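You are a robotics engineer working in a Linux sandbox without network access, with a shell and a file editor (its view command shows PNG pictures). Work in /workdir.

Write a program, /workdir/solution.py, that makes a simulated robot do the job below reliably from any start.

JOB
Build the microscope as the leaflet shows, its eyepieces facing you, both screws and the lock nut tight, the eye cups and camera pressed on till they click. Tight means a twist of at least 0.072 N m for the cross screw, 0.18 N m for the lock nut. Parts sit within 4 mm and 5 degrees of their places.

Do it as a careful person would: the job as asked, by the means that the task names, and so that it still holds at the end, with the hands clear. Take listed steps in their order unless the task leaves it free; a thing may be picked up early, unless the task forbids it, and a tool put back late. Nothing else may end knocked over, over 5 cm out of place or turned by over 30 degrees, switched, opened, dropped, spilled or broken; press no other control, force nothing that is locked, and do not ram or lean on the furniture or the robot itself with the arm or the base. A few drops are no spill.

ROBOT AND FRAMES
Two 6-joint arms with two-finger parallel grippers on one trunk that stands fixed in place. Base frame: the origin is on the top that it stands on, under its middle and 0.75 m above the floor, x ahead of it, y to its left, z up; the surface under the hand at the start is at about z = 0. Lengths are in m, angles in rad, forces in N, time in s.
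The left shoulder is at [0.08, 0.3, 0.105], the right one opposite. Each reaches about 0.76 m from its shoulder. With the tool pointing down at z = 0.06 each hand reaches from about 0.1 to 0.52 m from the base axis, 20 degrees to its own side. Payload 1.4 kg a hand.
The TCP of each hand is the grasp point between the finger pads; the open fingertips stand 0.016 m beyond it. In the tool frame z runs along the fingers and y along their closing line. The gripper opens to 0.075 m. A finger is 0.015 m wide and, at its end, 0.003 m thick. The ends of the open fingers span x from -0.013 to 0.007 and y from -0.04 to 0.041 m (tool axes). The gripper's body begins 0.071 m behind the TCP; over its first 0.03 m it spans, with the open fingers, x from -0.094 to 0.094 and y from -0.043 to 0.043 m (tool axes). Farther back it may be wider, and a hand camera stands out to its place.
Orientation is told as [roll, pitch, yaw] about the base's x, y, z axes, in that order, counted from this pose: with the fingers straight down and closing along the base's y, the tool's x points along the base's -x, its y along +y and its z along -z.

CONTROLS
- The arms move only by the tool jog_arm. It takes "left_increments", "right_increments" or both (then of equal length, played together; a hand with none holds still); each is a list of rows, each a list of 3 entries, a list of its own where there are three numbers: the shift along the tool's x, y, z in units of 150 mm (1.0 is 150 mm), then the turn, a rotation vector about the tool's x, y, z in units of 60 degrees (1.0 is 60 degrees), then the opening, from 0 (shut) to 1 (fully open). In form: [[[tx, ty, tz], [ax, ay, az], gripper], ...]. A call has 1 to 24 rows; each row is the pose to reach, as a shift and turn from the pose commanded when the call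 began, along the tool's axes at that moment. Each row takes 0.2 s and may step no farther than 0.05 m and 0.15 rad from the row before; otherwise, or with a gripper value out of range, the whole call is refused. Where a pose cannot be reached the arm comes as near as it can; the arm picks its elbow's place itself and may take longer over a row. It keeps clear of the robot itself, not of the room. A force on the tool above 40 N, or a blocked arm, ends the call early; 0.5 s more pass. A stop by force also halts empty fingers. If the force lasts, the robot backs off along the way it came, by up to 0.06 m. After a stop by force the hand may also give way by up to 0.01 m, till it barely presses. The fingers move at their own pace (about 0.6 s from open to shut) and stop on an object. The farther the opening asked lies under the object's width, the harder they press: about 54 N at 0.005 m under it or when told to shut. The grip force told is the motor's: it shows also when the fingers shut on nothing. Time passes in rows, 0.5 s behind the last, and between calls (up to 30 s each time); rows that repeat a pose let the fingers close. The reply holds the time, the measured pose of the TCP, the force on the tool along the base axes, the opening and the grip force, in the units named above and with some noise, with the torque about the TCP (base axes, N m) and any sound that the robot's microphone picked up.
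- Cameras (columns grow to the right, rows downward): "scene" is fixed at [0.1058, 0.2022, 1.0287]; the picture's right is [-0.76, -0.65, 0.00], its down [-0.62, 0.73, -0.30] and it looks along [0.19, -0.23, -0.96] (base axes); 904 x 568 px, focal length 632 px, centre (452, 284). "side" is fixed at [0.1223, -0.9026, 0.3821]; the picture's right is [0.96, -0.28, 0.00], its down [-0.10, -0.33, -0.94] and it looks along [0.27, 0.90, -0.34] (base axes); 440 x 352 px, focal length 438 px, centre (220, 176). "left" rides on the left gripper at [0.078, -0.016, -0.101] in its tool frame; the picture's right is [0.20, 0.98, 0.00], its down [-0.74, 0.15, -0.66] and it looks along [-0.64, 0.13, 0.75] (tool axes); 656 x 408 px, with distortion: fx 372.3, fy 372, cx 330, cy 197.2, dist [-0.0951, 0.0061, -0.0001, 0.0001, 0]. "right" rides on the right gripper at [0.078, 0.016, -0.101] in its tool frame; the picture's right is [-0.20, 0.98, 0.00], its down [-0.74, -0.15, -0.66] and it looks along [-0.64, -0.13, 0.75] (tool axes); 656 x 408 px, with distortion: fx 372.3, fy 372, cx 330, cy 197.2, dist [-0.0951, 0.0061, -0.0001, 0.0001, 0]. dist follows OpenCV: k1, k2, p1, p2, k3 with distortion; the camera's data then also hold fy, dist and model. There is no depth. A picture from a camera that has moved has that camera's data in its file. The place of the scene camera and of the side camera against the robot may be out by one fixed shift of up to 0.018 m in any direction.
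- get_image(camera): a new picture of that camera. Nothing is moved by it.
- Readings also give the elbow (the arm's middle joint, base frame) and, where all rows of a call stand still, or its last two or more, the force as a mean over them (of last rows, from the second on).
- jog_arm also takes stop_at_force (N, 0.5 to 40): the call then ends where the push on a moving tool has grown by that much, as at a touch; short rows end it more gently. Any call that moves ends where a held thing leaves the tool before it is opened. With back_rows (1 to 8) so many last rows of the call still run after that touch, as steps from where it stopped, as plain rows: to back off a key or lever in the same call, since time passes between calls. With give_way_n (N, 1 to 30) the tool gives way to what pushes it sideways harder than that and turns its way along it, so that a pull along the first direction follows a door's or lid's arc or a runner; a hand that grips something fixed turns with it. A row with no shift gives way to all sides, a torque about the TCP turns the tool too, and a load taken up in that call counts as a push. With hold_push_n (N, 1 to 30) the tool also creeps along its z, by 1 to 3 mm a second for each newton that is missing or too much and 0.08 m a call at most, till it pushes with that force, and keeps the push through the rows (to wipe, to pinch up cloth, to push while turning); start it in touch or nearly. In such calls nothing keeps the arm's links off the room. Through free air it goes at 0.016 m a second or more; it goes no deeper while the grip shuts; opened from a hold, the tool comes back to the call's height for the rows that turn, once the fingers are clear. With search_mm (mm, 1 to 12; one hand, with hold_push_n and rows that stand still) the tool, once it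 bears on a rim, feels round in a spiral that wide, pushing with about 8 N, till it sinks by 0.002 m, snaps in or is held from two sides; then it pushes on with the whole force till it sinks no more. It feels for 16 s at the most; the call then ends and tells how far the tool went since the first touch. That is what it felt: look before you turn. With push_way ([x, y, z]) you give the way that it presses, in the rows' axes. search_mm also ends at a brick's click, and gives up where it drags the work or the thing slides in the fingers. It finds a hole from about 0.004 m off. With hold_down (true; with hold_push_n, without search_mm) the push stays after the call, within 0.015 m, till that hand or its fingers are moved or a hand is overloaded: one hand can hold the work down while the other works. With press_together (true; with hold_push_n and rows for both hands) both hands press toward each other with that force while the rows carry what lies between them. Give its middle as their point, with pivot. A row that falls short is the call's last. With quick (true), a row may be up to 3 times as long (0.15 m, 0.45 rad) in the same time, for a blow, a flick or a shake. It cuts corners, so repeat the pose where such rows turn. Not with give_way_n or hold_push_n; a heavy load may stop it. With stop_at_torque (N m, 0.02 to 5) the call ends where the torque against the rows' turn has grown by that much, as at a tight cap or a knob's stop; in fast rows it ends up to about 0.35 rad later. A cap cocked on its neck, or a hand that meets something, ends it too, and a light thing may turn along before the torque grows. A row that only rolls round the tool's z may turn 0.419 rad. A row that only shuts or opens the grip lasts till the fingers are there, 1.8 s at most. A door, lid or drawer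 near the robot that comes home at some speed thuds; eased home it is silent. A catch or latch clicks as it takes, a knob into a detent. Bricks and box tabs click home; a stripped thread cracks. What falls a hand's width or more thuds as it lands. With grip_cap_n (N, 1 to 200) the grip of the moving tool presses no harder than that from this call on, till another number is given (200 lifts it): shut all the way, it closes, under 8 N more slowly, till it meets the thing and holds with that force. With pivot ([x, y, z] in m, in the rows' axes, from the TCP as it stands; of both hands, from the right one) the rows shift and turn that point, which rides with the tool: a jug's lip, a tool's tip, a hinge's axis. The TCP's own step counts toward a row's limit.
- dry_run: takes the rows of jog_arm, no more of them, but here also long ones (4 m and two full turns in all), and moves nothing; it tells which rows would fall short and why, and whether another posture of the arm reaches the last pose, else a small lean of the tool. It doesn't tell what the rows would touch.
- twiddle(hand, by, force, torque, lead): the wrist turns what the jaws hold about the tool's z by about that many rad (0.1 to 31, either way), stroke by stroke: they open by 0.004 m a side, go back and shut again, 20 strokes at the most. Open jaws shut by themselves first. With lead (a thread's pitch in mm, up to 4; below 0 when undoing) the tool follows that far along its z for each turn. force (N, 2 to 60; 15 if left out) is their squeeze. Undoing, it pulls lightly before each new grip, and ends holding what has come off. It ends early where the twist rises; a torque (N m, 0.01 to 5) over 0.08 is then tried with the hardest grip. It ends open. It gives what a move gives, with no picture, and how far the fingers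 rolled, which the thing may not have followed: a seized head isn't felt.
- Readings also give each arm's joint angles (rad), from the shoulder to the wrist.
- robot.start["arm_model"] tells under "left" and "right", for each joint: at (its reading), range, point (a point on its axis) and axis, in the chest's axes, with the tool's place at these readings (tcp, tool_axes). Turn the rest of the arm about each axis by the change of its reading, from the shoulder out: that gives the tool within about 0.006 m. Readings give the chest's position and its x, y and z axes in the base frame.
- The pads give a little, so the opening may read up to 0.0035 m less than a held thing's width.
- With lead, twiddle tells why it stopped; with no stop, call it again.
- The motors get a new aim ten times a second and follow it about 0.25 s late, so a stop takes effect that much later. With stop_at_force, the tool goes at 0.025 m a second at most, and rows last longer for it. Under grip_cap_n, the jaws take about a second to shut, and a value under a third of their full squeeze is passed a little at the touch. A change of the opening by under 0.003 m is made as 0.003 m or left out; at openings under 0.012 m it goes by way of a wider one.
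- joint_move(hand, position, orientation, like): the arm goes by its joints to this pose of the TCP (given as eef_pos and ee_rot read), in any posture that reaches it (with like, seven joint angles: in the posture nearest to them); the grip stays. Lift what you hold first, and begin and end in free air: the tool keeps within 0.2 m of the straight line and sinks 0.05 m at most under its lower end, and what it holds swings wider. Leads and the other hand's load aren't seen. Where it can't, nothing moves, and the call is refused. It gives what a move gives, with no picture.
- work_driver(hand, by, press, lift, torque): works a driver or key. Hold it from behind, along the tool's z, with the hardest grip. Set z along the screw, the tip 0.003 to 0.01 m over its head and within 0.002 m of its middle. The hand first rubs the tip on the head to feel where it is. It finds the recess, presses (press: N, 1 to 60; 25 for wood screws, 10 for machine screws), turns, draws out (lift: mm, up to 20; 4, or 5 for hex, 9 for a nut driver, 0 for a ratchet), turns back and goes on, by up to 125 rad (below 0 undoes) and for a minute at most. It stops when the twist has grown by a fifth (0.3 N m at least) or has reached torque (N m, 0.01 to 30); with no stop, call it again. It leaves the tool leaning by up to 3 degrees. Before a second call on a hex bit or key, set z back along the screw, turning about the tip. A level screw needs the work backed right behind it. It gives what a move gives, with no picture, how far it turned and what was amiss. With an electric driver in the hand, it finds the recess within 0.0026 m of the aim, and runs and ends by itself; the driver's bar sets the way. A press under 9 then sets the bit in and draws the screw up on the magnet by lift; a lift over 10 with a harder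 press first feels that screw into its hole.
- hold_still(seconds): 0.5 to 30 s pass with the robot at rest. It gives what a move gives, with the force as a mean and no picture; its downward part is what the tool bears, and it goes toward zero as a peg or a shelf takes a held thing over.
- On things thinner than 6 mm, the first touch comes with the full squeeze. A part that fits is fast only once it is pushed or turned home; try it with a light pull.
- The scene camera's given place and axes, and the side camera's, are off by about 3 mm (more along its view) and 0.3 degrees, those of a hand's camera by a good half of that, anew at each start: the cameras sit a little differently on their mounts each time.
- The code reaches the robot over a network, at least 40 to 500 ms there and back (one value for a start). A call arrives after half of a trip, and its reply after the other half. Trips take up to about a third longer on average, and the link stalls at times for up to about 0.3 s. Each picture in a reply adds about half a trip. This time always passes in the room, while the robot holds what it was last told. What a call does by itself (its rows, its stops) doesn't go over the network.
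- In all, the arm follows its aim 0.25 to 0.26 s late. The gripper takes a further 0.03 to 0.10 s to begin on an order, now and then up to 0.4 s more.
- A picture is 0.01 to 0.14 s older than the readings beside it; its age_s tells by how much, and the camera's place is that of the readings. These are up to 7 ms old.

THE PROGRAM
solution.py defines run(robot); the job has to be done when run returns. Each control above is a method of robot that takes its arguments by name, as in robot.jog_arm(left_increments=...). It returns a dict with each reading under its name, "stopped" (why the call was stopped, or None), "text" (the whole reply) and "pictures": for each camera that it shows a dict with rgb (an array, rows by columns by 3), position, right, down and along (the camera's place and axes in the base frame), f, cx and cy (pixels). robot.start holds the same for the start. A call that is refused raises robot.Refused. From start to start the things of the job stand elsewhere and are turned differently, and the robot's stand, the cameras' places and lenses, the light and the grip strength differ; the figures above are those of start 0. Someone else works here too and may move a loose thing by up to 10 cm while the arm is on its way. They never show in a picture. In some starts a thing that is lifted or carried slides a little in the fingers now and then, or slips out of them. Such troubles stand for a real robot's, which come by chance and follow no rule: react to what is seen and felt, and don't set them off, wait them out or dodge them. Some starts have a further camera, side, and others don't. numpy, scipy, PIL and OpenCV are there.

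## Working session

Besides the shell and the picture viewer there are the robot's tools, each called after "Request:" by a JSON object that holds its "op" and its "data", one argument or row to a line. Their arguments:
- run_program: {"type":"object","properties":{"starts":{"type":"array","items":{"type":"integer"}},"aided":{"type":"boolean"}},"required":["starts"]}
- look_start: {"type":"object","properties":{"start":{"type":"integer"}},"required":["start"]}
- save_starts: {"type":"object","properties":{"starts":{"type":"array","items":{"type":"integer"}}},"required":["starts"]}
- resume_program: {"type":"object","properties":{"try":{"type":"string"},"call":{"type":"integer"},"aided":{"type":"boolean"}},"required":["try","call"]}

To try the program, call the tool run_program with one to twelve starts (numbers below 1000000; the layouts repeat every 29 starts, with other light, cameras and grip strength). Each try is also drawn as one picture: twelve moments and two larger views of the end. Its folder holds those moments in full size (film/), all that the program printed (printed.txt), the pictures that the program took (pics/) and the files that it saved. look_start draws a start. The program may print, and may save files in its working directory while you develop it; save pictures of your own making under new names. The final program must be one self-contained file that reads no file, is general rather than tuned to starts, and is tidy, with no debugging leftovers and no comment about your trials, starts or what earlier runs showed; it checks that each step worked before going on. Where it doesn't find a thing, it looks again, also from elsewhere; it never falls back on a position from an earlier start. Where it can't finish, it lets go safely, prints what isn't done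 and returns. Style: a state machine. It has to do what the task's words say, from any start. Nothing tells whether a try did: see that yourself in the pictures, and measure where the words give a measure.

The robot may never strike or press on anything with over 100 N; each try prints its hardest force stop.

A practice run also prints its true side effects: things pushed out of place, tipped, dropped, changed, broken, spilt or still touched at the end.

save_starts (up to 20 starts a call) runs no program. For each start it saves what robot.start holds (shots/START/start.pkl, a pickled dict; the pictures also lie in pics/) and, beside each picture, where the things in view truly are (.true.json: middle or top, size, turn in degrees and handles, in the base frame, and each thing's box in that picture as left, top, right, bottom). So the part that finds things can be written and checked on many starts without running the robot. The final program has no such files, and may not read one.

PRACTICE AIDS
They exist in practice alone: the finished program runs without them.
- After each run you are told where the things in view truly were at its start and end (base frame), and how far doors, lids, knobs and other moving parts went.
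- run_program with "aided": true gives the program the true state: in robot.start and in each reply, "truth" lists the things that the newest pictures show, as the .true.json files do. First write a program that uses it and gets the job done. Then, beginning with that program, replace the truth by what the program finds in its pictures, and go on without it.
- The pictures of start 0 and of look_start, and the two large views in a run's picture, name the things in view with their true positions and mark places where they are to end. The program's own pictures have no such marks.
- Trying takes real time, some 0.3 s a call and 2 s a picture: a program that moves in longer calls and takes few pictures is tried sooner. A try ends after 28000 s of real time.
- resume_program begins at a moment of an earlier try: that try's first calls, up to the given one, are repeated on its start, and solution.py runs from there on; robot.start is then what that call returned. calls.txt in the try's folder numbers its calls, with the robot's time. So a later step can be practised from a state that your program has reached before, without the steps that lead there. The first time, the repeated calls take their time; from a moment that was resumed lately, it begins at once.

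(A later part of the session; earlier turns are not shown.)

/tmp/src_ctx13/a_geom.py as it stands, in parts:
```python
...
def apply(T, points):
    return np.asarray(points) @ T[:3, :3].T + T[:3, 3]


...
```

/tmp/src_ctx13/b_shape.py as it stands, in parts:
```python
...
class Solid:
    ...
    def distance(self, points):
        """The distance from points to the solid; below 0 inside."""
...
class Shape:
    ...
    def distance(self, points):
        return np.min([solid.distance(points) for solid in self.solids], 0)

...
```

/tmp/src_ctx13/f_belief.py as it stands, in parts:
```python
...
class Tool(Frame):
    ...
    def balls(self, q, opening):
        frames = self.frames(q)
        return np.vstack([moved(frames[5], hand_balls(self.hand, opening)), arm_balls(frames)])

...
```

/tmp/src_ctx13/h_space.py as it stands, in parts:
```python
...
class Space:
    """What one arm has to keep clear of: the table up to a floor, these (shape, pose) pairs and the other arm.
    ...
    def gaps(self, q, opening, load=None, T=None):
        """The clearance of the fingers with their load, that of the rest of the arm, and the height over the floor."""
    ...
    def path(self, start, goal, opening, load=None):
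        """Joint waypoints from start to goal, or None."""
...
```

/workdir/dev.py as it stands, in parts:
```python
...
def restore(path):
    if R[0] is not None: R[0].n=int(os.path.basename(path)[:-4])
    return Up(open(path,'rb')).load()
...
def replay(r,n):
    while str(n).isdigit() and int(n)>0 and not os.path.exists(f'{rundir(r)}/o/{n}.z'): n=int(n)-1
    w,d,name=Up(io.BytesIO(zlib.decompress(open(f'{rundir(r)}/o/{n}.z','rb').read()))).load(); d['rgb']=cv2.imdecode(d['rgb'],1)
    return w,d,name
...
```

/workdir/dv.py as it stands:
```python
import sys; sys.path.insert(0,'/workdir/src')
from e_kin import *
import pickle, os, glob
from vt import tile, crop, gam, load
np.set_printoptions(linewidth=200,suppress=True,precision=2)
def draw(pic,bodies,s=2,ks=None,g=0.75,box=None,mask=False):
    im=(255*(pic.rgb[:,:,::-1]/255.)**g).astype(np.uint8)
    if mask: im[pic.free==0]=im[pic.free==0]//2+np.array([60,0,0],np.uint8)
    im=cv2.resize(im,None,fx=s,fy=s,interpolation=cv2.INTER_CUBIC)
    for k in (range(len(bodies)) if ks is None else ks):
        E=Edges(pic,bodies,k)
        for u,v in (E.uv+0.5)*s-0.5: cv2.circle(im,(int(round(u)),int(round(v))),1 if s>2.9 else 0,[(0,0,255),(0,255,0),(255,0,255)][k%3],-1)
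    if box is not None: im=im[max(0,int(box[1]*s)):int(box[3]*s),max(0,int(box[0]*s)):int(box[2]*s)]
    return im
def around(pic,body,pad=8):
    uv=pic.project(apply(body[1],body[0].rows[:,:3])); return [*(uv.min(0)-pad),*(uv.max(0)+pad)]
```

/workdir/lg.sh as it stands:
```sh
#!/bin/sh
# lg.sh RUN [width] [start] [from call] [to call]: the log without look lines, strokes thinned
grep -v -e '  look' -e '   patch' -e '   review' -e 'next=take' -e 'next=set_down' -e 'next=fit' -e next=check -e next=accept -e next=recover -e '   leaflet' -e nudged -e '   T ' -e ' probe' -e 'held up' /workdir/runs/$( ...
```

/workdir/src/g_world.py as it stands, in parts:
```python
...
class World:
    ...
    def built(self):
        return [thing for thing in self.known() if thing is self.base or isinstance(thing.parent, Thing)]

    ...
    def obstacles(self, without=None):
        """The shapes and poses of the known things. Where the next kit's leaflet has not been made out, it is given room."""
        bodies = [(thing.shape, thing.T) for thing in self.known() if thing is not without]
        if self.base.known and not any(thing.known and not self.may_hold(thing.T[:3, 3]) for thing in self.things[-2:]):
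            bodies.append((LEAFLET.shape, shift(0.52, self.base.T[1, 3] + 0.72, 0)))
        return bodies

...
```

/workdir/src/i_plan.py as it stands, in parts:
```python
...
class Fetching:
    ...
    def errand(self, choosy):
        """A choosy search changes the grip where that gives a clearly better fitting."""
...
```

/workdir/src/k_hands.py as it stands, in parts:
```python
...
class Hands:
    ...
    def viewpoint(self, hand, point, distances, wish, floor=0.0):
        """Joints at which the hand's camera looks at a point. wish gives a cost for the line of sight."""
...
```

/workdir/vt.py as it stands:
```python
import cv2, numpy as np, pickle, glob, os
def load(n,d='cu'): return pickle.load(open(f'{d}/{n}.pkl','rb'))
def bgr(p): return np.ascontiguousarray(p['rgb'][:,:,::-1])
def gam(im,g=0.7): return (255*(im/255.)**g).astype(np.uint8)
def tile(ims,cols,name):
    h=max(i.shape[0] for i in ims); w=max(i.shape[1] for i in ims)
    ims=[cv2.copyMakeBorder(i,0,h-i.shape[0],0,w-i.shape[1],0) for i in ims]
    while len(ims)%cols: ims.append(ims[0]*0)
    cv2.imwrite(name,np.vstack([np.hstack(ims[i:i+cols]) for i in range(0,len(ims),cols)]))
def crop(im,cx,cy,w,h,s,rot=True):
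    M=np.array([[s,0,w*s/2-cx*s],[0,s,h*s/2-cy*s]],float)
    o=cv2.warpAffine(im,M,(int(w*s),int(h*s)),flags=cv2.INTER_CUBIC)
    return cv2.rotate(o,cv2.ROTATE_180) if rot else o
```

View /workdir/runs/068_start13/film.png

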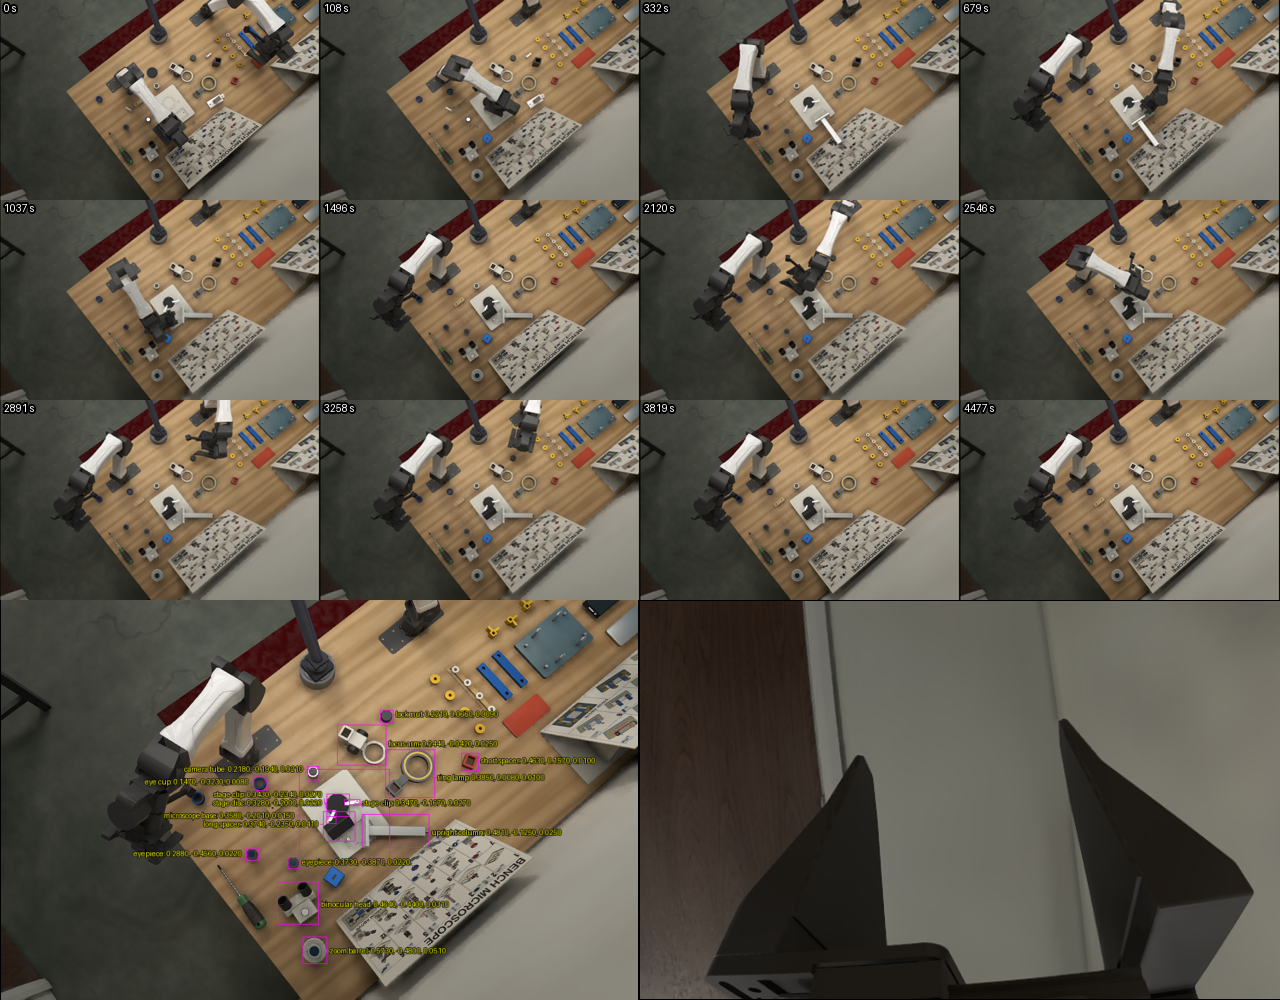

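```bash
cd /workdir; ./lg.sh 68 170 13 374 760; cat src/m_turn.py
```

```text
374   stroke 0.9028 0.0077 [-8.8 7.2 -0.9] [-0.05 -0.08 0.05] [2.4 -0.4 2.7|-0.1 0.9 -0.3]
386    ! stopped in row 2 (left hand): the torque grew by the amount asked
387   missed True [-4.33 0.00345 -0.123] stopped in row 2 (left hand): the torque grew by the amount asked
397    ! stopped in row 2 (left hand): the torque grew by the amount asked
399    ! stopped in row 3 (left hand): the torque grew by the amount asked
405 result 0.7025 8.073 [-0.0 -0.0 0.2|0.0 -0.0 0.0] [0.1 0.1 0.5|0.1 0.1 0.1]
417   firm True 0.0077 [6.6 -4.9 1.9] [0.17 -0.03 0.13] [2.4 -1.4 2.1|-0.6 0.5 -0.9]
420   firm True 0.0077 [-6.4 6.2 -0.3] [0.01 -0.03 0.02] [2.6 -1.0 1.6|-0.7 0.7 -0.9]
422 == right screw next=plan t=722 cpu=68
422 == right screw next=fetch t=722 cpu=68
427 swing 32 32
427 errand right screw screw False r c0.7 l72 w9 h81 z17 r c0.5 l72 w9 h30 z17 [0.465 -0.07]
431 TROUBLE the screw is not in its place
433 == right screw next=plan t=755 cpu=73
433 == right screw next=fetch t=755 cpu=73
433 swing 32 32
433 errand right screw screw False r c0.8 l72 w9 h88 z17 r c0.6 l72 w9 h30 z17 [0.465 -0.035]
443 TROUBLE the hand does not come to the screw
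443 == right screw next=plan t=774 cpu=77
443 == right screw next=fetch t=774 cpu=77
443 swing 32 32
443 errand right screw screw False r c0.8 l57 w9 h87 z21 r c0.6 l57 w9 h30 z21 [0.465 -0.035]
455 TROUBLE the hand does not come to the screw
455 == right screw next=plan t=789 cpu=81
455 == right screw next=fetch t=789 cpu=81
455 swing 32 32
455 errand right screw screw False r c0.9 l83.5 w9 h-90 z22 r c0.7 l83.5 w9 h-37 z22 [0.465 -0.035]
465 TROUBLE the hand does not come to the screw
465 == right screw next=plan t=808 cpu=86
465 == right screw next=fetch t=808 cpu=86
465 errand right screw screw False r c0.9 l64 w9 h87^ z20 r c0.7 l64 w9 h-30^ z20 [0.465 -0.035]
477 grip screw 0.0077 [2.8 1.2 -2.1|-0.3 0.4 0.2]
482 load screw [-2.8 0.1 2.1|-0.1 -0.4 0.0]
483 put screw [1.1 1.2 0.7|0.5 -0.3 0.2]
487 == right screw next=plan t=840 cpu=89
487 == right screw next=fetch t=840 cpu=89
487 errand right screw screw True r c0.8 l45 w9 h-30 z23 r c2.8 l45 w9 h72^ z23 b1.4 [0.417 -0.237]
497 grip screw 0.0077 [-0.1 -0.2 0.3|0.2 -0.0 -0.3]
501 load screw 0 [0.1 0.0 -0.3|-0.0 0.0 0.0]
509 hover [-0.2 0.1 16.4|-0.0 0.3 -0.1] [0.5 0.4 0.5|0.5 0.5 0.5] [1.8 -1.6 -0.1]
511 seen [0.9 -0.6 -5.6|-0.1 0.2 -0.0] [-0.8 -1.1 1.4] 12.25
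513 seen [0.9 -0.5 -7.7|0.0 0.2 -0.0] [-0.5 0 1.4] 10
517 result 0.971 9.759 [-0.3 0.0 5.0|0.0 -0.0 0.0] [0.8 0.8 1.5|2.0 2.0 0.1]
517 == right screw next=turn t=879 cpu=93
537   stroke 4.569 0.0077 [1.9 -0.7 0.7] [-0.02 -0.02 0.05] [-0.3 -1.2 -0.8|-0.6 -0.3 -0.1]
567   stroke 3.493 0.0077 [3.2 -2.1 0.9] [0.04 0.12 -0.01] [-0.4 0.1 -0.1|-0.2 -0.1 0.2]
597   stroke 2.417 0.0077 [2.2 0.4 0] [0.06 -0.18 0.05] [0.2 -1.0 -0.2|-0.7 -0.3 -0.3]
638   stroke 1.34 0.0077 [4.9 -2 0.2] [0.02 0.12 0.05] [0.0 -0.1 -0.5|-0.5 -0.5 -0.3]
668   stroke 0.2639 0.0077 [3.1 -0.7 1.5] [0.06 0.08 0.06] [-0.7 -0.1 -1.2|-0.5 0.0 0.2]
678    ! stopped in row 4 (right hand): the torque grew by the amount asked
680    ! stopped in row 3 (right hand): the torque grew by the amount asked
684 result 0.7689 7.243 [-0.0 0.0 0.7|-0.0 -0.0 0.0] [0.1 0.1 0.6|0.1 0.1 0.1]
696   firm True 0.0077 [0 -2.1 1.3] [-0.06 -0.03 -0.03] [-0.1 -0.1 -1.2|-0.7 -0.3 -0.5]
699   firm True 0.0076 [3.2 -0.9 1.1] [-0.08 -0.01 0.14] [-0.7 -0.3 -1.6|-0.5 -0.2 -0.6]
701 == long spacer next=plan t=1222 cpu=97
701 == long spacer next=stage t=1222 cpu=97
701 == long spacer next=fetch t=1222 cpu=97
701 errand long spacer long spacer True r c0.6 l57 w36 h125 z62 r c6.8 l57 w36 h-3 z62 b3.1 [0.419 -0.205]
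714 grip long spacer 0.035 [-0.4 -0.5 0.5|0.2 -0.2 -0.1]
718 load long spacer 0.9416 [-0.5 -0.1 -0.3|-0.2 -0.2 -0.1]
725 hover [-0.3 -0.3 160.2|0.1 -0.0 -0.0] [0.8 0.9 0.4|0.4 0.3 0.5] [0.4 1.1 -0.7]
727 seen [0.2 -0.4 -6.0|0.0 0.1 -0.1] [1.8 1.5 0.5] 154.8
729 slid [0.8 -0.5 122.1|-0.2 0.1 -0.2] [1.8 1.2 1.4]
731 slid [2.4 1.0 92.8|-0.3 0.6 -0.2] [0.5 1.5 1.1]
733 slid [2.6 1.5 64.3|-0.4 0.6 -0.3] [-0.2 0.2 2.5]
735 slid [3.1 3.5 37.3|0.1 0.9 -0.5] [-0.5 0.7 2.2]
737 slid [-4.2 29.5 39.0|7.0 3.7 -1.3] [-3.3 -0.3 12]
741 result 0.4348 82.71 [0.0 0.0 0.0|0.0 0.0 0.0] [1.9 1.9 1.5|2.0 2.0 3.0]
743   sought long spacer 0.2708 0.5536 [-2.3 0.9 145.9|2.8 1.1 2.8]
743 result 0.606 47.45 [-2.5 0.7 145.9|3.1 0.9 3.4] [1.2 2.4 0.8|0.8 0.8 1.8]
746   sought long spacer 0.11 0.268 [0.0 0.0 0.0|0.0 0.0 0.0]
746 result 0.11 162 [-2.5 0.7 145.9|3.1 0.9 3.4] [2.0 2.8 1.3|2.1 2.2 1.9]
749   sought long spacer 0.1692 0.4473 [0.0 0.0 0.0|0.0 0.0 0.0]
749 result 0.1692 174.8 [-2.5 0.7 145.9|3.1 0.9 3.4] [2.0 2.8 1.3|2.1 2.2 1.9]
749 TROUBLE the long spacer is not in its place
751   sought long spacer 0.1845 0.33 [0.0 0.0 0.0|0.0 0.0 0.0]
751 result 0.1845 166.3 [0.0 0.0 0.0|0.0 0.0 0.0] [1.9 1.9 1.5|2.0 2.0 3.0]
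754   sought long spacer 0.07737 0.4561 [0.0 0.0 0.0|0.0 0.0 0.0]
754 result 0.07737 116.1 [0.0 0.0 0.0|0.0 0.0 0.0] [1.9 1.9 1.5|2.0 2.0 3.0]
757   sought long spacer 0.2033 0.5144 [0.0 0.0 0.0|0.0 0.0 0.0]
757 result 0.2033 159.5 [0.0 0.0 0.0|0.0 0.0 0.0] [1.9 1.9 1.5|2.0 2.0 3.0]
from l_fit import *
# ---------------------------------------------------------------------------------------------
# Running a screw or a nut down. The tool can't stand upright over either, so the leaning hand
# pinches the head and swings round the thread's axis, stroke by stroke. Its pads are the clutch.


class Swing:
    """A way to hold a head, and the angles round its axis between which the hand is free to go."""

    def __init__(self, hand, lean, flip):
        self.hand, self.lean, self.flip, self.first, self.last = hand, lean, flip, 0.0, 0.0

    @property
    def middle(self):
        return (self.first + self.last) / 2

    @property
    def size(self):
        return self.first - self.last

    def shortened(self, size):
        swing, half = copy.copy(self), min(size, self.size) / 2
        swing.first, swing.last = self.middle + half, self.middle - half
        return swing


class Turning:
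    def __init__(self, hands, step, carrier, thing):
        self.hands, self.step, self.carrier, self.thing = hands, step, carrier, thing
        self.head, self.thread = step.kind.shape.solids[-1], step.thread
        self.opening = 2 * self.head.outer[0] + 6 * MM
        self.arm = None

    def goal(self, swing, angle, height):
        """The tool's pose, with the fingers' lowest corner on the axis, for a head that stands so high."""
        corner = self.head.T[2, 3] - self.head.height + max(height, 0) + self.thread.over
        return (self.carrier.T @ self.step.seat @ rz(angle) @ shift(0, 0, corner)
                @ ry(-swing.lean) @ DOWN @ rz(swing.flip) @ mm(6 if swing.flip else -7, 0, -16))

    def plan(self, ignored=()):
        """The swing that is longest, and easy on the joints."""
        planner, angles, options = Planner(self.hands.world, self.thing, ignored), np.arange(360, 0, -4) * DEG, []

        def free(swing, angle):
            poses = [self.goal(swing, angle, height) for height in (2 * MM, self.thread.travel + 8 * MM)]
            return (all(planner.strain(swing.hand, T) < math.inf for T in poses)
                    and planner.crowding(swing.hand, poses, self.opening + 7 * MM) < math.inf)

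        for swing in [Swing(hand, lean * DEG, flip) for hand in HANDS for lean in (*LEANS[1:-1], 15, 54) for flip in (0, math.pi)]:
            marks = [free(swing, angle) for angle in angles] * 2
            count, k = max(((marks[k:k + 30] + [False]).index(False), k) for k in range(len(angles)))
            swing.first, swing.last = angles[k], angles[k] - (count - 1) * 4 * DEG
            options.append((count * (1 if swing.hand == "right" else 0.7) - 3 * swing.lean, swing))
        return max(options, key=lambda option: option[0])[1]

    def clearing(self):
        """An errand that takes a part away, if the swing is short and would be clearly longer for it."""
        world = self.hands.world
        loose, now = world.movable(), self.plan()
        swing = now if now.size > 22 * DEG else self.plan(loose)
        note("swing", now.size / DEG, swing.size / DEG)
        if swing.size - now.size < 10 * DEG:
            return None
        tool = world.tools[swing.hand]
        balls = np.vstack([tool.balls(tool.rough_joints(self.goal(swing, angle, 2 * MM)), self.opening + 7 * MM)
                           for angle in np.linspace(swing.first, swing.last, 8)])
        return removal(world, [thing for thing in loose if thing is not self.thing and touches(thing, balls, BODY_GAP)], balls)

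    def approach(self, swing, height):
        """Brings the open fingers to the head, at the start of the swing."""
        arm, middle = self.hands.use(swing.hand), swing.middle
        arm.travel(arm.joints_for(self.goal(swing, middle, height + HOVER)), self.opening)
        for level, tolerance in ((height + 9 * MM, 1 * MM), (max(height, 4 * MM), 0.6 * MM)):
            self.hands.look(arm.hand, self.thing)
            arm.glide([self.goal(swing, middle, level)], 3 * MM)
            arm.settle(self.goal(swing, middle, level), tolerance, FINGERTIP)
        arm.glide([self.goal(swing, angle, height) for angle in np.linspace(middle, swing.first, 6)], 0.012)

    def rows(self, swing, height, push=0.0):
        angles = np.linspace(swing.first, swing.last, int(swing.size / 0.135) + 2)
        return [self.arm.command(shift(0, 0, -push * (angle < swing.first)) @ self.goal(swing, angle, height)) for angle in angles]

    def holds_head(self):
        return abs(self.arm.tool.width - 2 * self.head.outer[0]) < 2.5 * MM

    def stroke(self, swing, height):
        """Pinches the head, swings ahead, lets go and swings back. Gives the angle swung, or None if the head was missed.

        The first strokes push the thread home. The twist is heeded only from the last one on, since side loads show in it too."""
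        arm, each, lead = self.arm, self.thread.advance(swing.size), self.arm.lead
        rows = self.rows(swing, height, 1.5 * MM * (height > self.thread.travel - 3 * each))
        arm.grip(0, self.thread.squeeze, rows[1:], **{"stop_at_torque": self.thread.twist} if height < each else {})
        stopped, held = arm.reply["stopped"], self.holds_head()
        angle = norm(twist(inv(self.goal(swing, swing.first, height)) @ arm.tool.T)[3:]) if stopped else swing.size
        note("  stroke", height * 1e3, arm.tool.width, arm.force, np.array(arm.reply[arm.hand + "_wrist_torque"]), twist(inv(self.goal(swing, swing.last, height)) @ arm.tool.T))
        reached = min(range(len(rows)), key=lambda k: norm(rows[k] - arm.aim))
        arm.grip(self.opening, then=rows[max(reached - 1, 0)::-1])
        error = apply(self.goal(swing, swing.first, height), FINGERTIP) - apply(arm.tool.T, FINGERTIP)
        arm.lead = np.clip(lead + np.r_[0.3 * error[:2], np.zeros(4)], -0.02, 0.02)
        if not held or norm(error) > 4 * MM or stopped and "torque" not in stopped:
            note("  missed", held, error * 1e3, stopped)
            return None
        return angle

    def leave(self, swing, height):
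        self.thing.reset(self.carrier, self.step.seat @ shift(0, 0, max(height, 0)), spread(np.array([0.1, 0.1, 1.5]) * MM, 0.1))
        self.arm.glide([self.goal(swing, swing.first, height + 7 * MM), self.goal(swing, swing.middle, height + HOVER)], 6 * MM)

    def run_down(self, swing, height):
        """Turns till two strokes running are cut short or one misses. Gives the head's height and whether it was the former."""
        self.approach(swing, height)
        short = 0
        for _ in range(40):
            angle = self.stroke(swing, height)
            if angle is None:
                break
            height, short = max(height - self.thread.advance(angle), 0.0), (short + 1) * (angle < 0.7 * swing.size)
            if short == 2:
                break
        self.leave(swing, height)
        return height, short == 2

    def pull_tight(self, swing):
        """Lets the pads slip on the head in two short strokes, and tells whether they had hold of it."""
        arm, held = self.arm, []
        swing = swing.shortened(24 * DEG)
        self.approach(swing, 0.0)
        rows, lead = self.rows(swing, 0.0), arm.lead
        for _ in range(2):
            arm.grip(0, self.thread.squeeze)
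            held.append(self.holds_head() and arm.play(rows[1:]))
            note("  firm", held[-1], arm.tool.width, arm.force, np.array(arm.reply[arm.hand + "_wrist_torque"]), twist(inv(self.goal(swing, swing.last, 0)) @ arm.tool.T))
            arm.grip(self.opening, then=rows[-2::-1] if held[-1] else rows[:1])
        arm.lead = lead
        self.leave(swing, 0.0)
        return any(held)

    def run(self, again):
        """Runs the head down till it meets the twist and is seen to be down, then pulls it tight."""
        swing = self.plan()
        if swing.size < 10 * DEG:
            raise Stuck("no hand has room to turn the %s" % self.step.name)
        self.arm = self.hands.arms[swing.hand]
        height = float(np.clip(self.step.offset(self.thing)[2], 0, self.thread.travel)) if again else self.thread.travel
        for _ in range(10):
            height, met = self.run_down(swing, height)
            if met:
                self.hands.examine(self.thing, self.step, 1)
                height = float(np.clip(self.step.offset(self.thing)[2], 0, self.thread.travel))
                if height < 1.8 * MM and self.pull_tight(swing):
                    return
        raise Trouble("the %s does not get tight" % self.step.name)
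```

```bash
cd /workdir; ls runs/068_start13/film; grep -E "^(5[0-9][0-9]|6[0-9][0-9]|7[0-4][0-9]) +look" runs/068_start13/log.txt | cut -c1-170; sed -n '1,3p;700,702p' runs/068_start13/calls.txt | cut -c1-200
```

```text
00_0s.png
01_108s.png
02_332s.png
03_679s.png
04_1037s.png
05_1496s.png
06_2120s.png
07_2546s.png
08_2891s.png
09_3258s.png
10_3819s.png
11_4477s.png
501   look base:238/0.82 disc:120/0.54 colum:120/0.27 clip:92/0.79 clip:90/0.90 camer:54/0.93 arm:49/0.74 tube:43/0.69 block:13/0.62
503   look base:221/0.80 disc:127/0.55 colum:108/0.31 clip:97/0.86 clip:90/0.73 camer:49/0.93 tube:33/0.67 arm:22/0.61 block:11/0.56
509   look base:205/0.79 disc:128/0.55 colum:108/0.33 clip:100/0.86 clip:92/0.75 camer:49/0.90 tube:29/0.44 arm:18/0.65 block:9/0.53
511   look base:145/0.74 disc:130/0.52 colum:110/0.38 clip:105/0.88 clip:96/0.72 camer:51/0.90 tube:22/0.34 arm:11/0.53
513   look base:134/0.74 disc:132/0.56 clip:106/0.87 colum:108/0.38 clip:97/0.77 camer:53/0.93 tube:20/0.48 arm:9/0.56
517   look base:235/0.78 arm:117/0.69 disc:110/0.50 colum:106/0.16 clip:84/0.78 tube:80/0.74 camer:81/0.91 clip:37/0.97 screw:10/0.97 block:8/0.42
520   look base:139/0.67 lamp:154/0.90 colum:104/0.06 camer:82/0.58 clip:78/0.97 clip:65/0.88 space:42/0.75 space:32/0.98 disc:31/0.93 screw:18/0.88 screw:8/0.01
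522   look base:145/0.71 clip:105/0.93 lamp:100/0.93 colum:95/0.23 camer:48/0.56 clip:53/0.80 space:38/0.74 disc:37/0.81 space:29/0.98 screw:20/0.82 screw:8/0.01
607   look base:137/0.71 lamp:130/0.89 clip:98/0.95 colum:94/0.08 camer:78/0.55 clip:64/0.74 space:41/0.82 space:28/0.98 disc:26/0.89 screw:14/0.89 screw:8/0.01
612   look base:129/0.71 clip:112/0.93 colum:86/0.23 lamp:78/0.92 clip:51/0.86 camer:39/0.69 disc:39/0.85 space:35/0.75 space:26/0.99 screw:16/0.85 screw:7/0.01
684   look base:188/0.74 head:118/0.57 lamp:121/0.84 colum:115/0.22 clip:100/0.87 space:58/0.83 eyepi:43/0.81 clip:44/0.89 disc:34/0.89 camer:18/0.76 screw:9/0.01 screw:7
686   look base:143/0.71 lamp:115/0.90 clip:104/0.95 colum:97/0.19 clip:58/0.80 camer:33/0.61 space:39/0.79 disc:36/0.73 space:30/0.99 screw:13/0.84 screw:8/0.01
688   look base:133/0.76 clip:121/0.90 colum:84/0.24 lamp:61/0.93 disc:45/0.89 clip:47/0.91 space:34/0.71 space:28/0.99 camer:15/0.77 screw:15/0.85
705   look arm:275/0.66 lamp:228/0.85 space:127/0.74
708   look space:100/0.98 space:15/0.01
710   look space:105/0.99 nut:13/0.51
718   look barre:110/0.69 space:77/0.94
720   look barre:151/0.83 space:81/0.94
725   look barre:152/0.82 space:81/0.93
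727   look barre:197/0.84 space:81/0.95
729   look barre:236/0.88 space:81/0.95
731   look barre:242/0.88 space:81/0.95 head:24/0.82 colum:9/0.55
733   look barre:219/0.90 space:81/0.93 head:59/0.76 camer:47/0.67 colum:45/0.06
735   look barre:200/0.91 space:81/0.94 camer:80/0.65 head:67/0.86 colum:30/0.16
737   look barre:204/0.91 camer:88/0.61 colum:65/0.12 space:30/0.96 head:9/0.91
741   look barre:186/0.91 head:119/0.81 colum:100/0.22 camer:87/0.70 space:83/0.43
743   look base:134/0.41 head:211/0.73 barre:171/0.91 colum:145/0.24 space:138/0.27 camer:97/0.53 clip:74/0.79 eyepi:40/0.81 disc:21/0.97 clip:18/0.94 screw:7/0.02 screw:
746   look base:180/0.82 lamp:300/0.90 space:162/0.11 arm:138/0.86 colum:80/0.30 clip:47/0.79 space:34/0.93 disc:27/0.32 camer:11/0.58 eyepi:11/0.67
749   look head:196/0.73 space:175/0.17 barre:131/0.93 eyepi:28/0.88 colum:27/0.33 camer:21/0.93 eyepi:20/0.92
1 9.5 s jog_arm
2 13.0 s jog_arm
3 15.0 s jog_arm
700 1219.9 s jog_arm
701 1221.5 s jog_arm
702 1227.2 s jog_arm
```

```bash
cd /workdir; grep -E " look" runs/068_start13/log.txt | awk '$1>=280 && $1<=510' | sed -E 's/^([0-9]+).*(colum:[0-9/.]+).*/\1 \2/' | cut -c1-30 | tr '\n' ';' ; echo; awk '$1>=422 && $1<=480' runs/068_start13/log.txt | grep -v patch | cut -c1-200
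```

```text
281 colum:112/0.37;283 colum:111/0.35;287 colum:85/0.46;293 colum:98/0.19;298 colum:80/0.09;310 colum:93/0.11;313 colum:114/0.14;390 colum:117/0.07;393 colum:111/0.11;405 colum:213/0.23;409 colum:119/0.05;412 colum:107/0.07;427 colum:165/0.17;431 colum:86/0.19;433 colum:122/0.26;436 colum:95/0.09;439 colum:61/0.11;445 colum:111/0.21;451 colum:75/0.10;459 colum:136/0.12;462 colum:123/0.16;467 colum:124/0.14;470 colum:103/0.11;482   look base:69/0.93 lamp:1;487   look base:85/0.93 lamp:2;489   look lamp:414/0.68 base:;492 colum:170/0.08;494 colum:148/0.13;501 colum:120/0.27;503 colum:108/0.31;509 colum:108/0.33;
422 == checkpoint left screw next=accept t=722 cpu=68
422 == checkpoint right screw next=plan t=722 cpu=68
422 == checkpoint right screw next=fetch t=722 cpu=68
427   nudged camera 0.3816 0.6223 [-0.5 -2.2 -0.0|-0.0 -0.0 -2.9]
427   look base:274/0.76 arm:215/0.75 lamp:165/0.80 colum:165/0.17 tube:77/0.85 camer:71/0.62 nut:28/0.98 cup:22/0.90 disc:12/0.99 clip:9/0.84
427 swing 32 32
427 errand right screw screw False r c0.7 l72 w9 h81 z17 r c0.5 l72 w9 h30 z17 [0.465 -0.07]
427 == checkpoint right screw next=take t=736 cpu=72
431   look lamp:341/0.89 base:73/0.61 space:96/0.73 colum:86/0.19 screw:33/0.46
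431    review screw -0.4077 0
431 TROUBLE the screw is not in its place
431 == checkpoint right screw next=recover t=750 cpu=72
433   look base:102/0.71 colum:122/0.26 clip:107/0.83 lamp:53/0.51 disc:48/0.34 clip:15/0.95 arm:11/0.78 screw:8/0.61
433 == checkpoint right screw next=plan t=755 cpu=73
433 == checkpoint right screw next=fetch t=755 cpu=73
433 swing 32 32
433 errand right screw screw False r c0.8 l72 w9 h88 z17 r c0.6 l72 w9 h30 z17 [0.465 -0.035]
433 == checkpoint right screw next=take t=755 cpu=76
436   look base:118/0.45 lamp:304/0.81 colum:95/0.09 space:46/0.95 screw:33/0.85 screw:8/0.83
436    review screw 1.52 1.57
439   look base:120/0.35 lamp:325/0.76 colum:61/0.11 space:43/0.93 screw:38/0.81 screw:7/0.70
441    held up [-5.4 -2.4 -1.08]
443 TROUBLE the hand does not come to the screw
443 == checkpoint right screw next=recover t=774 cpu=77
443 == checkpoint right screw next=plan t=774 cpu=77
443 == checkpoint right screw next=fetch t=774 cpu=77
443 swing 32 32
443 errand right screw screw False r c0.8 l57 w9 h87 z21 r c0.6 l57 w9 h30 z21 [0.465 -0.035]
443 == checkpoint right screw next=take t=774 cpu=80
445   nudged long spacer 0.633 0.941 [0.8 1.3 0.1|0.0 0.0 -4.8]
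445   look base:121/0.30 lamp:300/0.54 colum:111/0.21 space:72/0.94 screw:31/0.80 clip:14/0.82 screw:6/0.92
445    review screw 1.551 1.601
448    held up [-1.95 -0.515 -0.154]
451   nudged long spacer 0.2608 0.7492 [-2.7 0.4 -0.2|-0.0 0.0 -0.3]
451   look base:126/0.07 lamp:300/0.14 colum:75/0.10 space:68/0.75 screw:31/0.86 screw:9/0.54
453    held up [-8.31 -1.95 -2.73]
455 TROUBLE the hand does not come to the screw
455 == checkpoint right screw next=recover t=789 cpu=81
455 == checkpoint right screw next=plan t=789 cpu=81
455 == checkpoint right screw next=fetch t=789 cpu=81
455 swing 32 32
455 errand right screw screw False r c0.9 l83.5 w9 h-90 z22 r c0.7 l83.5 w9 h-37 z22 [0.465 -0.035]
455 == checkpoint right screw next=take t=789 cpu=84
459   look base:244/0.57 colum:136/0.12 block:83/0.87 disc:79/0.73 clip:61/0.84 cup:44/0.86 screw:43/0.68 clip:24/0.80 camer:12/0.83 screw:11/0.01
459    review screw 1.563 1.613
462   nudged wooden block 0.1329 0.8662 [-3.0 6.7 0.2|0.0 0.0 0.3]
462   look base:203/0.30 colum:123/0.16 block:66/0.87 disc:53/0.80 screw:43/0.34 clip:25/0.76 screw:11/0.53
465 TROUBLE the hand does not come to the screw
465 == checkpoint right screw next=recover t=808 cpu=86
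465 == checkpoint right screw next=plan t=808 cpu=86
465 == checkpoint right screw next=fetch t=808 cpu=86
465 errand right screw screw False r c0.9 l64 w9 h87^ z20 r c0.7 l64 w9 h-30^ z20 [0.465 -0.035]
465 == checkpoint right screw next=take t=808 cpu=87
467   look base:167/0.58 colum:124/0.14 clip:85/0.82 disc:83/0.51 screw:36/0.76 screw:11/0.44 clip:8/0.98
467    review screw 1.733 1.783
470   look base:142/0.48 colum:103/0.11 disc:46/0.41 screw:41/0.73 clip:20/0.56 screw:11/0.21 clip:9/0.98
475    held up [-1.5 -2.2 -1.35]
477 grip screw 0.0077 [2.8 1.2 -2.1|-0.3 0.4 0.2]
478 == checkpoint right screw next=set_down t=822 cpu=88
```

```bash
cd /workdir; grep -E " look" runs/068_start13/log.txt | awk '$1>=170 && $1<=290' | sed -E 's/^([0-9]+).*(colum:[0-9/.]+).*/\1 \2/' | cut -c1-30 | tr '\n' ';' ; python3 ov.py 68_13 199 287 405 427 -s 1
```

```text
170 colum:131/0.82;177 colum:152/0.84;180 colum:155/0.88;188 colum:154/0.87;190 colum:155/0.88;192 colum:156/0.88;196 colum:130/0.93;199 colum:244/0.68;202 colum:110/0.16;204 colum:85/0.10;210 colum:166/0.23;216 colum:185/0.23;218 colum:58/0.28;220 colum:12/0.40;223 colum:60/0.62;226 colum:186/0.19;228 colum:188/0.27;231   look base:99/0.90 block:;233   look base:55/0.95 block:;239 colum:134/0.19;245 colum:153/0.17;247 colum:140/0.20;250 colum:44/0.33;252 colum:25/0.29;262 colum:114/0.20;264 colum:112/0.18;272 colum:110/0.19;277 colum:111/0.22;281 colum:112/0.37;283 colum:111/0.35;287 colum:85/0.46;199 colum:244/0.68 head:188/0.76 barre:157/0.91 base:50/0.96 eyepi:129/0.02 camer:104/0.67 eyepi:31/0.87 screw:25/0.48 clip:18/0.96
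287 base:139/0.67 disc:117/0.51 clip:101/0.82 colum:85/0.46 clip:46/0.98 tube:19/0.55 screw:10/0.88
405 base:270/0.79 lamp:261/0.86 colum:213/0.23 camer:155/0.46 arm:122/0.84 disc:101/0.53 clip:87/0.89 space:58/0.93 clip:45/0.90 space:37/0.80 screw:8/0.70
  nudged camera 0.3816 0.6223 [-0.5 -2.2 -0.0|-0.0 -0.0 -2.9]
427 base:274/0.76 arm:215/0.75 lamp:165/0.80 colum:165/0.17 tube:77/0.85 camer:71/0.62 nut:28/0.98 cup:22/0.90 disc:12/0.99 clip:9/0.84
```

View /workdir/v/a.png

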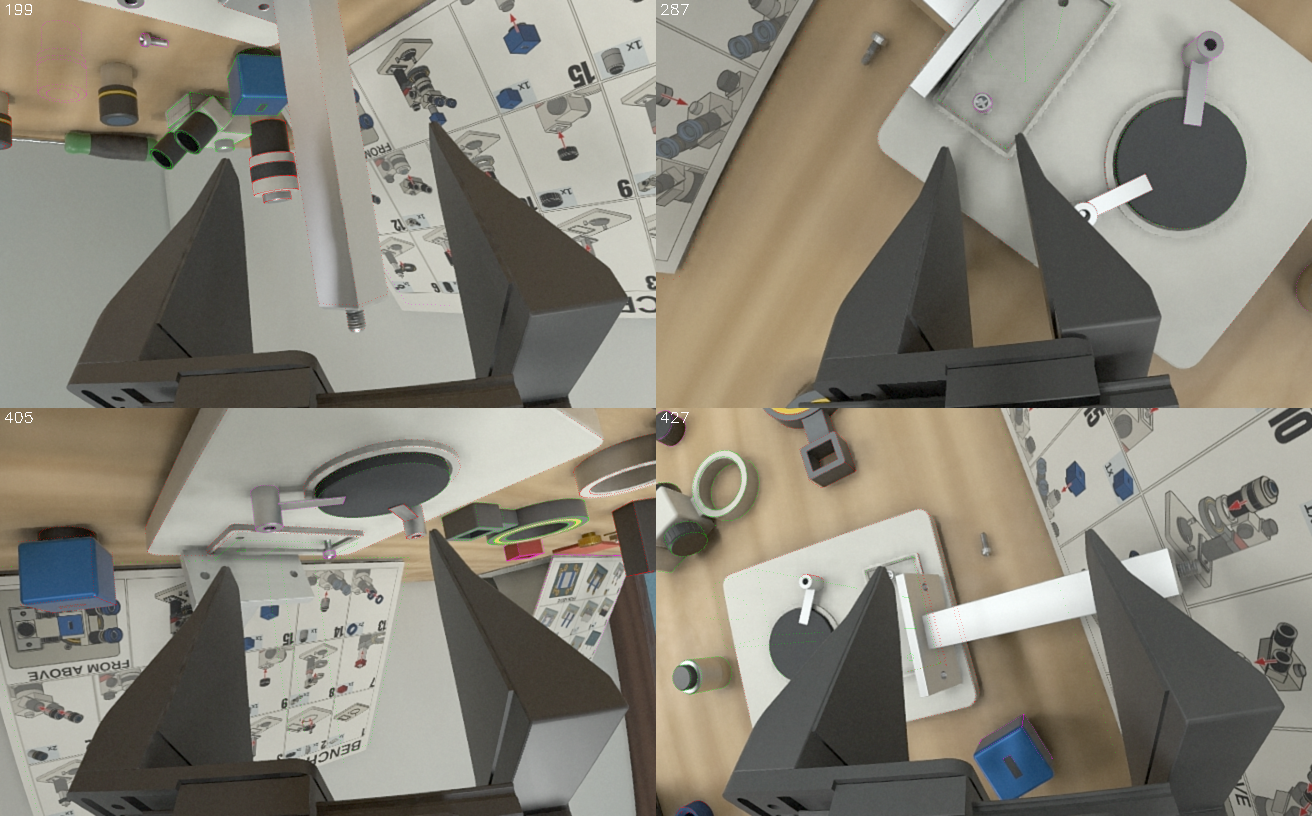

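```bash
cd /workdir; awk '$1>=195 && $1<=204' runs/068_start13/log.txt | cut -c1-200; sed -n '195,204p' runs/068_start13/calls.txt; cat > t83.py <<'E'
from dev import *
job=restore('runs/068_start13/ck/199.pkl'); w=job.world; h=job.hands
arm=h.arms['right']; col=job.built['column']; print(arm.tool.q.round(2), arm.tool.T.round(3), col.T[:3,3], h.arms['left'].tool.q.round(2))
thing,stance=job.errand.thing,job.errand.pick
middle=apply(stance.T, thing.shape.centre)
q=h.viewpoint('right',middle,(0.17, 0.21, 0.26),lambda ray: 2 * ray[2])
w2,_,_=replay('68_13',202); print(q.round(2), w2.tools['right'].q.round(2))
sp=Space(w,'right',w.obstacles()); path=sp.path(arm.tool.q,w2.tools['right'].q,FULL); print(np.round(path,2))
sc=Space(w,'right',[(col.shape,col.T)])
for a,b in zip([arm.tool.q]+path,path):
    for s in np.linspace(0,1,12):
        qq=a+(b-a)*s; B=arm.tool.balls(qq,FULL); d=col.shape.distance(apply(inv(col.T),B[:,:3]))-B[:,3]
        print('%.2f'%s,np.round(np.array(sp.gaps(qq,FULL))*1e3), 'col %.0f ball %d/%d'%(d.min()*1e3,d.argmin(),len(d)))
E
python3 t83.py
```

```text
195 == checkpoint column next=check t=278 cpu=33
196   look base:245/0.91 colum:130/0.93 cup:99/0.83 tube:79/0.89 arm:79/0.57 disc:70/0.60 block:67/0.90 clip:59/0.91 barre:29/0.79 screw:23/0.72 screw:19/0.67 clip:15/0.99
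196 result 0.9336 129.6 [-0.1 -0.1 -0.5|-0.3 -0.0 0.3] [0.3 0.3 0.6|0.1 0.1 0.2]
199   look colum:244/0.68 head:188/0.76 barre:157/0.91 base:50/0.96 eyepi:129/0.02 camer:104/0.67 eyepi:31/0.87 screw:25/0.48 clip:18/0.96
199 result 0.682 243.7 [-0.2 -0.1 -0.3|-0.3 0.0 0.2] [0.2 0.2 0.3|0.1 0.1 0.2]
199 == checkpoint column next=accept t=286 cpu=34
199 == checkpoint left screw next=plan t=286 cpu=34
199 == checkpoint left screw next=fetch t=286 cpu=34
199 swing 60 60
199 errand left screw screw False r c0.5 l72 w9 h-9 z17 r c0.6 l72 w9 h30 z17 [0.4 -0.36]
199 == checkpoint left screw next=take t=286 cpu=39
202   look base:148/0.74 head:175/0.56 colum:110/0.16 eyepi:78/0.04 clip:42/0.89 screw:33/0.78 camer:25/0.44
202    review screw 1.819 1.869
204   nudged camera 0.4555 0.7118 [-0.0 1.7 0.0|0.0 0.0 3.6]
204   look base:153/0.75 head:164/0.63 eyepi:105/0.03 colum:85/0.10 clip:84/0.78 screw:37/0.84 camer:32/0.71
195 278.4 s jog_arm
196 278.5 s get_image
197 283.7 s jog_arm
198 285.7 s jog_arm
199 285.8 s get_image
200 296.2 s jog_arm
201 298.6 s jog_arm
202 298.7 s get_image
203 300.6 s jog_arm
204 300.6 s get_image
[ 0.56  0.12  1.74  1.02 -0.72  1.23] [[-0.54  0.65  0.54  0.39]
 [ 0.47  0.76 -0.44 -0.18]
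 [-0.69  0.01 -0.72  0.14]
 [ 0.    0.    0.    1.  ]] [ 0.42 -0.2   0.02] [ 1.2  -0.3   1.61  0.99  0.   -0.  ]
[-0.48  0.42  1.66  1.27  0.48  1.28] [-0.09  0.2   1.86  0.91 -0.02  0.13]
[[ 0.33  0.03  1.77  0.75 -0.43  0.74]
 [-0.04 -0.22  1.63  0.59 -0.4   0.46]
 [-0.09  0.2   1.86  0.91 -0.02  0.13]]
0.00 [ 25.  30. 119.] col 25 ball 232/441
0.09 [ 21.  30. 120.] col 21 ball 232/441
0.18 [ 19.  30. 121.] col 19 ball 219/441
0.27 [ 17.  30. 122.] col 17 ball 205/441
0.36 [ 15.  29. 124.] col 15 ball 162/441
0.45 [ 15.  26. 126.] col 15 ball 161/441
0.55 [ 15.  25. 128.] col 15 ball 160/441
0.64 [ 15.  23. 130.] col 15 ball 174/441
0.73 [ 17.  22. 133.] col 17 ball 184/441
0.82 [ 19.  20. 136.] col 19 ball 198/441
0.91 [ 21.  20. 139.] col 20 ball 372/441
1.00 [ 19.  19. 143.] col 19 ball 374/441
0.00 [ 19.  19. 143.] col 19 ball 374/441
0.09 [ 16.  26. 157.] col 16 ball 66/441
0.18 [ 24.  30. 171.] col 24 ball 80/441
0.27 [ 30.  30. 186.] col 37 ball 66/441
0.36 [ 30.  30. 201.] col 53 ball 66/441
0.45 [ 30.  30. 216.] col 58 ball 421/441
0.55 [ 30.  30. 231.] col 64 ball 421/441
0.64 [ 30.  30. 241.] col 73 ball 421/441
0.73 [ 30.  30. 251.] col 84 ball 421/441
0.82 [ 30.  30. 262.] col 97 ball 421/441
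0.91 [ 30.  30. 272.] col 111 ball 422/441
1.00 [ 30.  30. 282.] col 125 ball 422/441
0.00 [ 30.  30. 282.] col 125 ball 422/441
0.09 [ 30.  30. 262.] col 113 ball 422/441
0.18 [ 30.  30. 243.] col 103 ball 421/441
0.27 [ 30.  30. 225.] col 95 ball 421/441
0.36 [ 30.  30. 201.] col 88 ball 125/441
0.45 [ 30.  30. 174.] col 71 ball 125/441
0.55 [ 30.  30. 148.] col 59 ball 125/441
0.64 [ 30.  30. 122.] col 53 ball 148/441
0.73 [30. 30. 99.] col 52 ball 148/441
0.82 [30. 30. 77.] col 52 ball 149/441
0.91 [30. 30. 58.] col 52 ball 151/441
1.00 [24. 30. 41.] col 46 ball 5/441
```

```bash
cd /workdir; ./lg.sh 68 190 20 985 1120 | head -70
```

```text
985   firm True 0.031 [-6.1 1.1 0.3] [-0.04 -0.09 0.4] [-0.0 -1.2 -0.2|-1.0 0.0 -1.6]
987 == zoom barrel next=plan t=1982 cpu=84
987 == zoom barrel next=stage t=1982 cpu=84
987 == zoom barrel next=fetch t=1982 cpu=85
987 errand zoom barrel zoom barrel True r c0.4 l33 w58 h-60 z82 r c1.4 l33 w58 h-32 z82 b1.0 [0.324 -0.495]
1001 grip zoom barrel 0.0568 [2.5 -1.7 0.6|-0.4 0.5 -0.4]
1005 load zoom barrel 0.7835 [-1.9 -0.1 -1.7|-0.1 0.1 0.1]
1013 hover [0.4 -0.1 47.5|0.0 -0.1 -0.1] [0.3 0.2 0.3|0.1 0.2 0.5] [0.8 -0.6 -1.9]
1015 seen [0.6 -0.3 -7.9|-0.1 0.1 -0.9] [1.5 -1.9 -1.6] 41.25
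1017 slid [0.2 -0.4 7.5|-0.5 0.5 -0.9] [4.7 -2.1 0.6]
1023 result 0.7904 280.1 [-0.1 -0.3 0.2|-0.6 0.3 -0.0] [0.4 0.5 0.3|0.3 0.3 0.1]
1023 == binocular head next=plan t=2033 cpu=87
1023 == binocular head next=fetch t=2033 cpu=87
1023 errand binocular head binocular head False r c0.5 l10 w56 h30 z33 r c0.6 l10 w56 h-150 z33 [0.184 -0.455]
1034 grip binocular head 0.0559 [-0.2 0.0 0.8|0.2 0.1 0.1]
1039 load binocular head [0.2 -0.1 -0.6|-0.3 -0.4 0.3]
1041 put binocular head [0.7 5.2 1.6|1.7 -0.5 0.4]
1045 == binocular head next=plan t=2075 cpu=91
1045 == binocular head next=fetch t=2075 cpu=91
1045 errand binocular head binocular head True r c0.6 l45 w56 h30 z31 r c1.8 l45 w56 h-2 z31 b1.1 [0.323 -0.496]
1047 TROUBLE the binocular head is not in its place
1052 == binocular head next=plan t=2092 cpu=95
1052 == binocular head next=fetch t=2092 cpu=95
1052 errand binocular head binocular head True r c0.6 l45 w56 h31 z31 r c1.8 l45 w56 h-1 z31 b1.1 [0.324 -0.499]
1054 TROUBLE the binocular head is not in its place
1058 == binocular head next=plan t=2109 cpu=99
1058 == binocular head next=fetch t=2109 cpu=99
1058 errand binocular head binocular head True r c0.6 l45 w56 h31 z31 r c1.8 l45 w56 h-2 z31 b1.1 [0.324 -0.498]
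1060 TROUBLE the binocular head is not in its place
1064 == binocular head next=plan t=2126 cpu=103
1064 == binocular head next=fetch t=2126 cpu=103
1064 errand binocular head binocular head True r c0.6 l45 w56 h31 z31 r c1.8 l45 w56 h-1 z31 b1.1 [0.324 -0.498]
1066 TROUBLE the binocular head is not in its place
1070 == binocular head next=plan t=2142 cpu=106
1070 == binocular head next=fetch t=2142 cpu=106
1070 errand binocular head binocular head True r c0.6 l45 w56 h31 z31 r c1.8 l45 w56 h-1 z31 b1.1 [0.324 -0.498]
1072 TROUBLE the binocular head is not in its place
1076 == binocular head next=plan t=2159 cpu=110
1076 == binocular head next=fetch t=2159 cpu=110
1076 errand binocular head binocular head True r c0.6 l45 w56 h31 z31 r c1.8 l45 w56 h-1 z31 b1.1 [0.324 -0.497]
1078 TROUBLE the binocular head is not in its place
1082 == binocular head next=plan t=2176 cpu=114
1082 == binocular head next=fetch t=2176 cpu=114
1082 errand binocular head binocular head True r c0.6 l45 w56 h31 z31 r c1.8 l45 w56 h-1 z31 b1.1 [0.324 -0.497]
1084 TROUBLE the binocular head is not in its place
1088 == binocular head next=plan t=2193 cpu=117
1088 == binocular head next=fetch t=2193 cpu=117
1088 errand binocular head binocular head True r c0.6 l45 w56 h31 z31 r c1.8 l45 w56 h-1 z31 b1.1 [0.324 -0.497]
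1090 TROUBLE the binocular head is not in its place
1094 == binocular head next=plan t=2209 cpu=121
1094 == binocular head next=fetch t=2209 cpu=121
1094 errand binocular head binocular head True r c0.6 l45 w56 h31 z31 r c1.8 l45 w56 h-1 z31 b1.1 [0.324 -0.497]
1096 TROUBLE the binocular head is not in its place
1100 == binocular head next=plan t=2226 cpu=125
1100 == binocular head next=fetch t=2226 cpu=125
1100 errand binocular head binocular head True r c0.6 l45 w56 h31 z31 r c1.8 l45 w56 h-1 z31 b1.1 [0.324 -0.497]
1102 TROUBLE the binocular head is not in its place
1106 == binocular head next=plan t=2243 cpu=128
1106 == binocular head next=fetch t=2243 cpu=128
1106 errand binocular head binocular head True r c0.6 l45 w56 h31 z31 r c1.8 l45 w56 h-1 z31 b1.1 [0.324 -0.497]
1108 TROUBLE the binocular head is not in its place
1112 == binocular head next=plan t=2260 cpu=132
1112 == binocular head next=fetch t=2260 cpu=132
1112 errand binocular head binocular head True r c0.6 l45 w56 h31 z31 r c1.8 l45 w56 h-1 z31 b1.1 [0.324 -0.497]
1114 TROUBLE the binocular head is not in its place
1114 == binocular head next=give_up t=2268 cpu=135
1115 == binocular head next=report t=2274 cpu=135
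1115 == binocular head next=None t=2274 cpu=135
```

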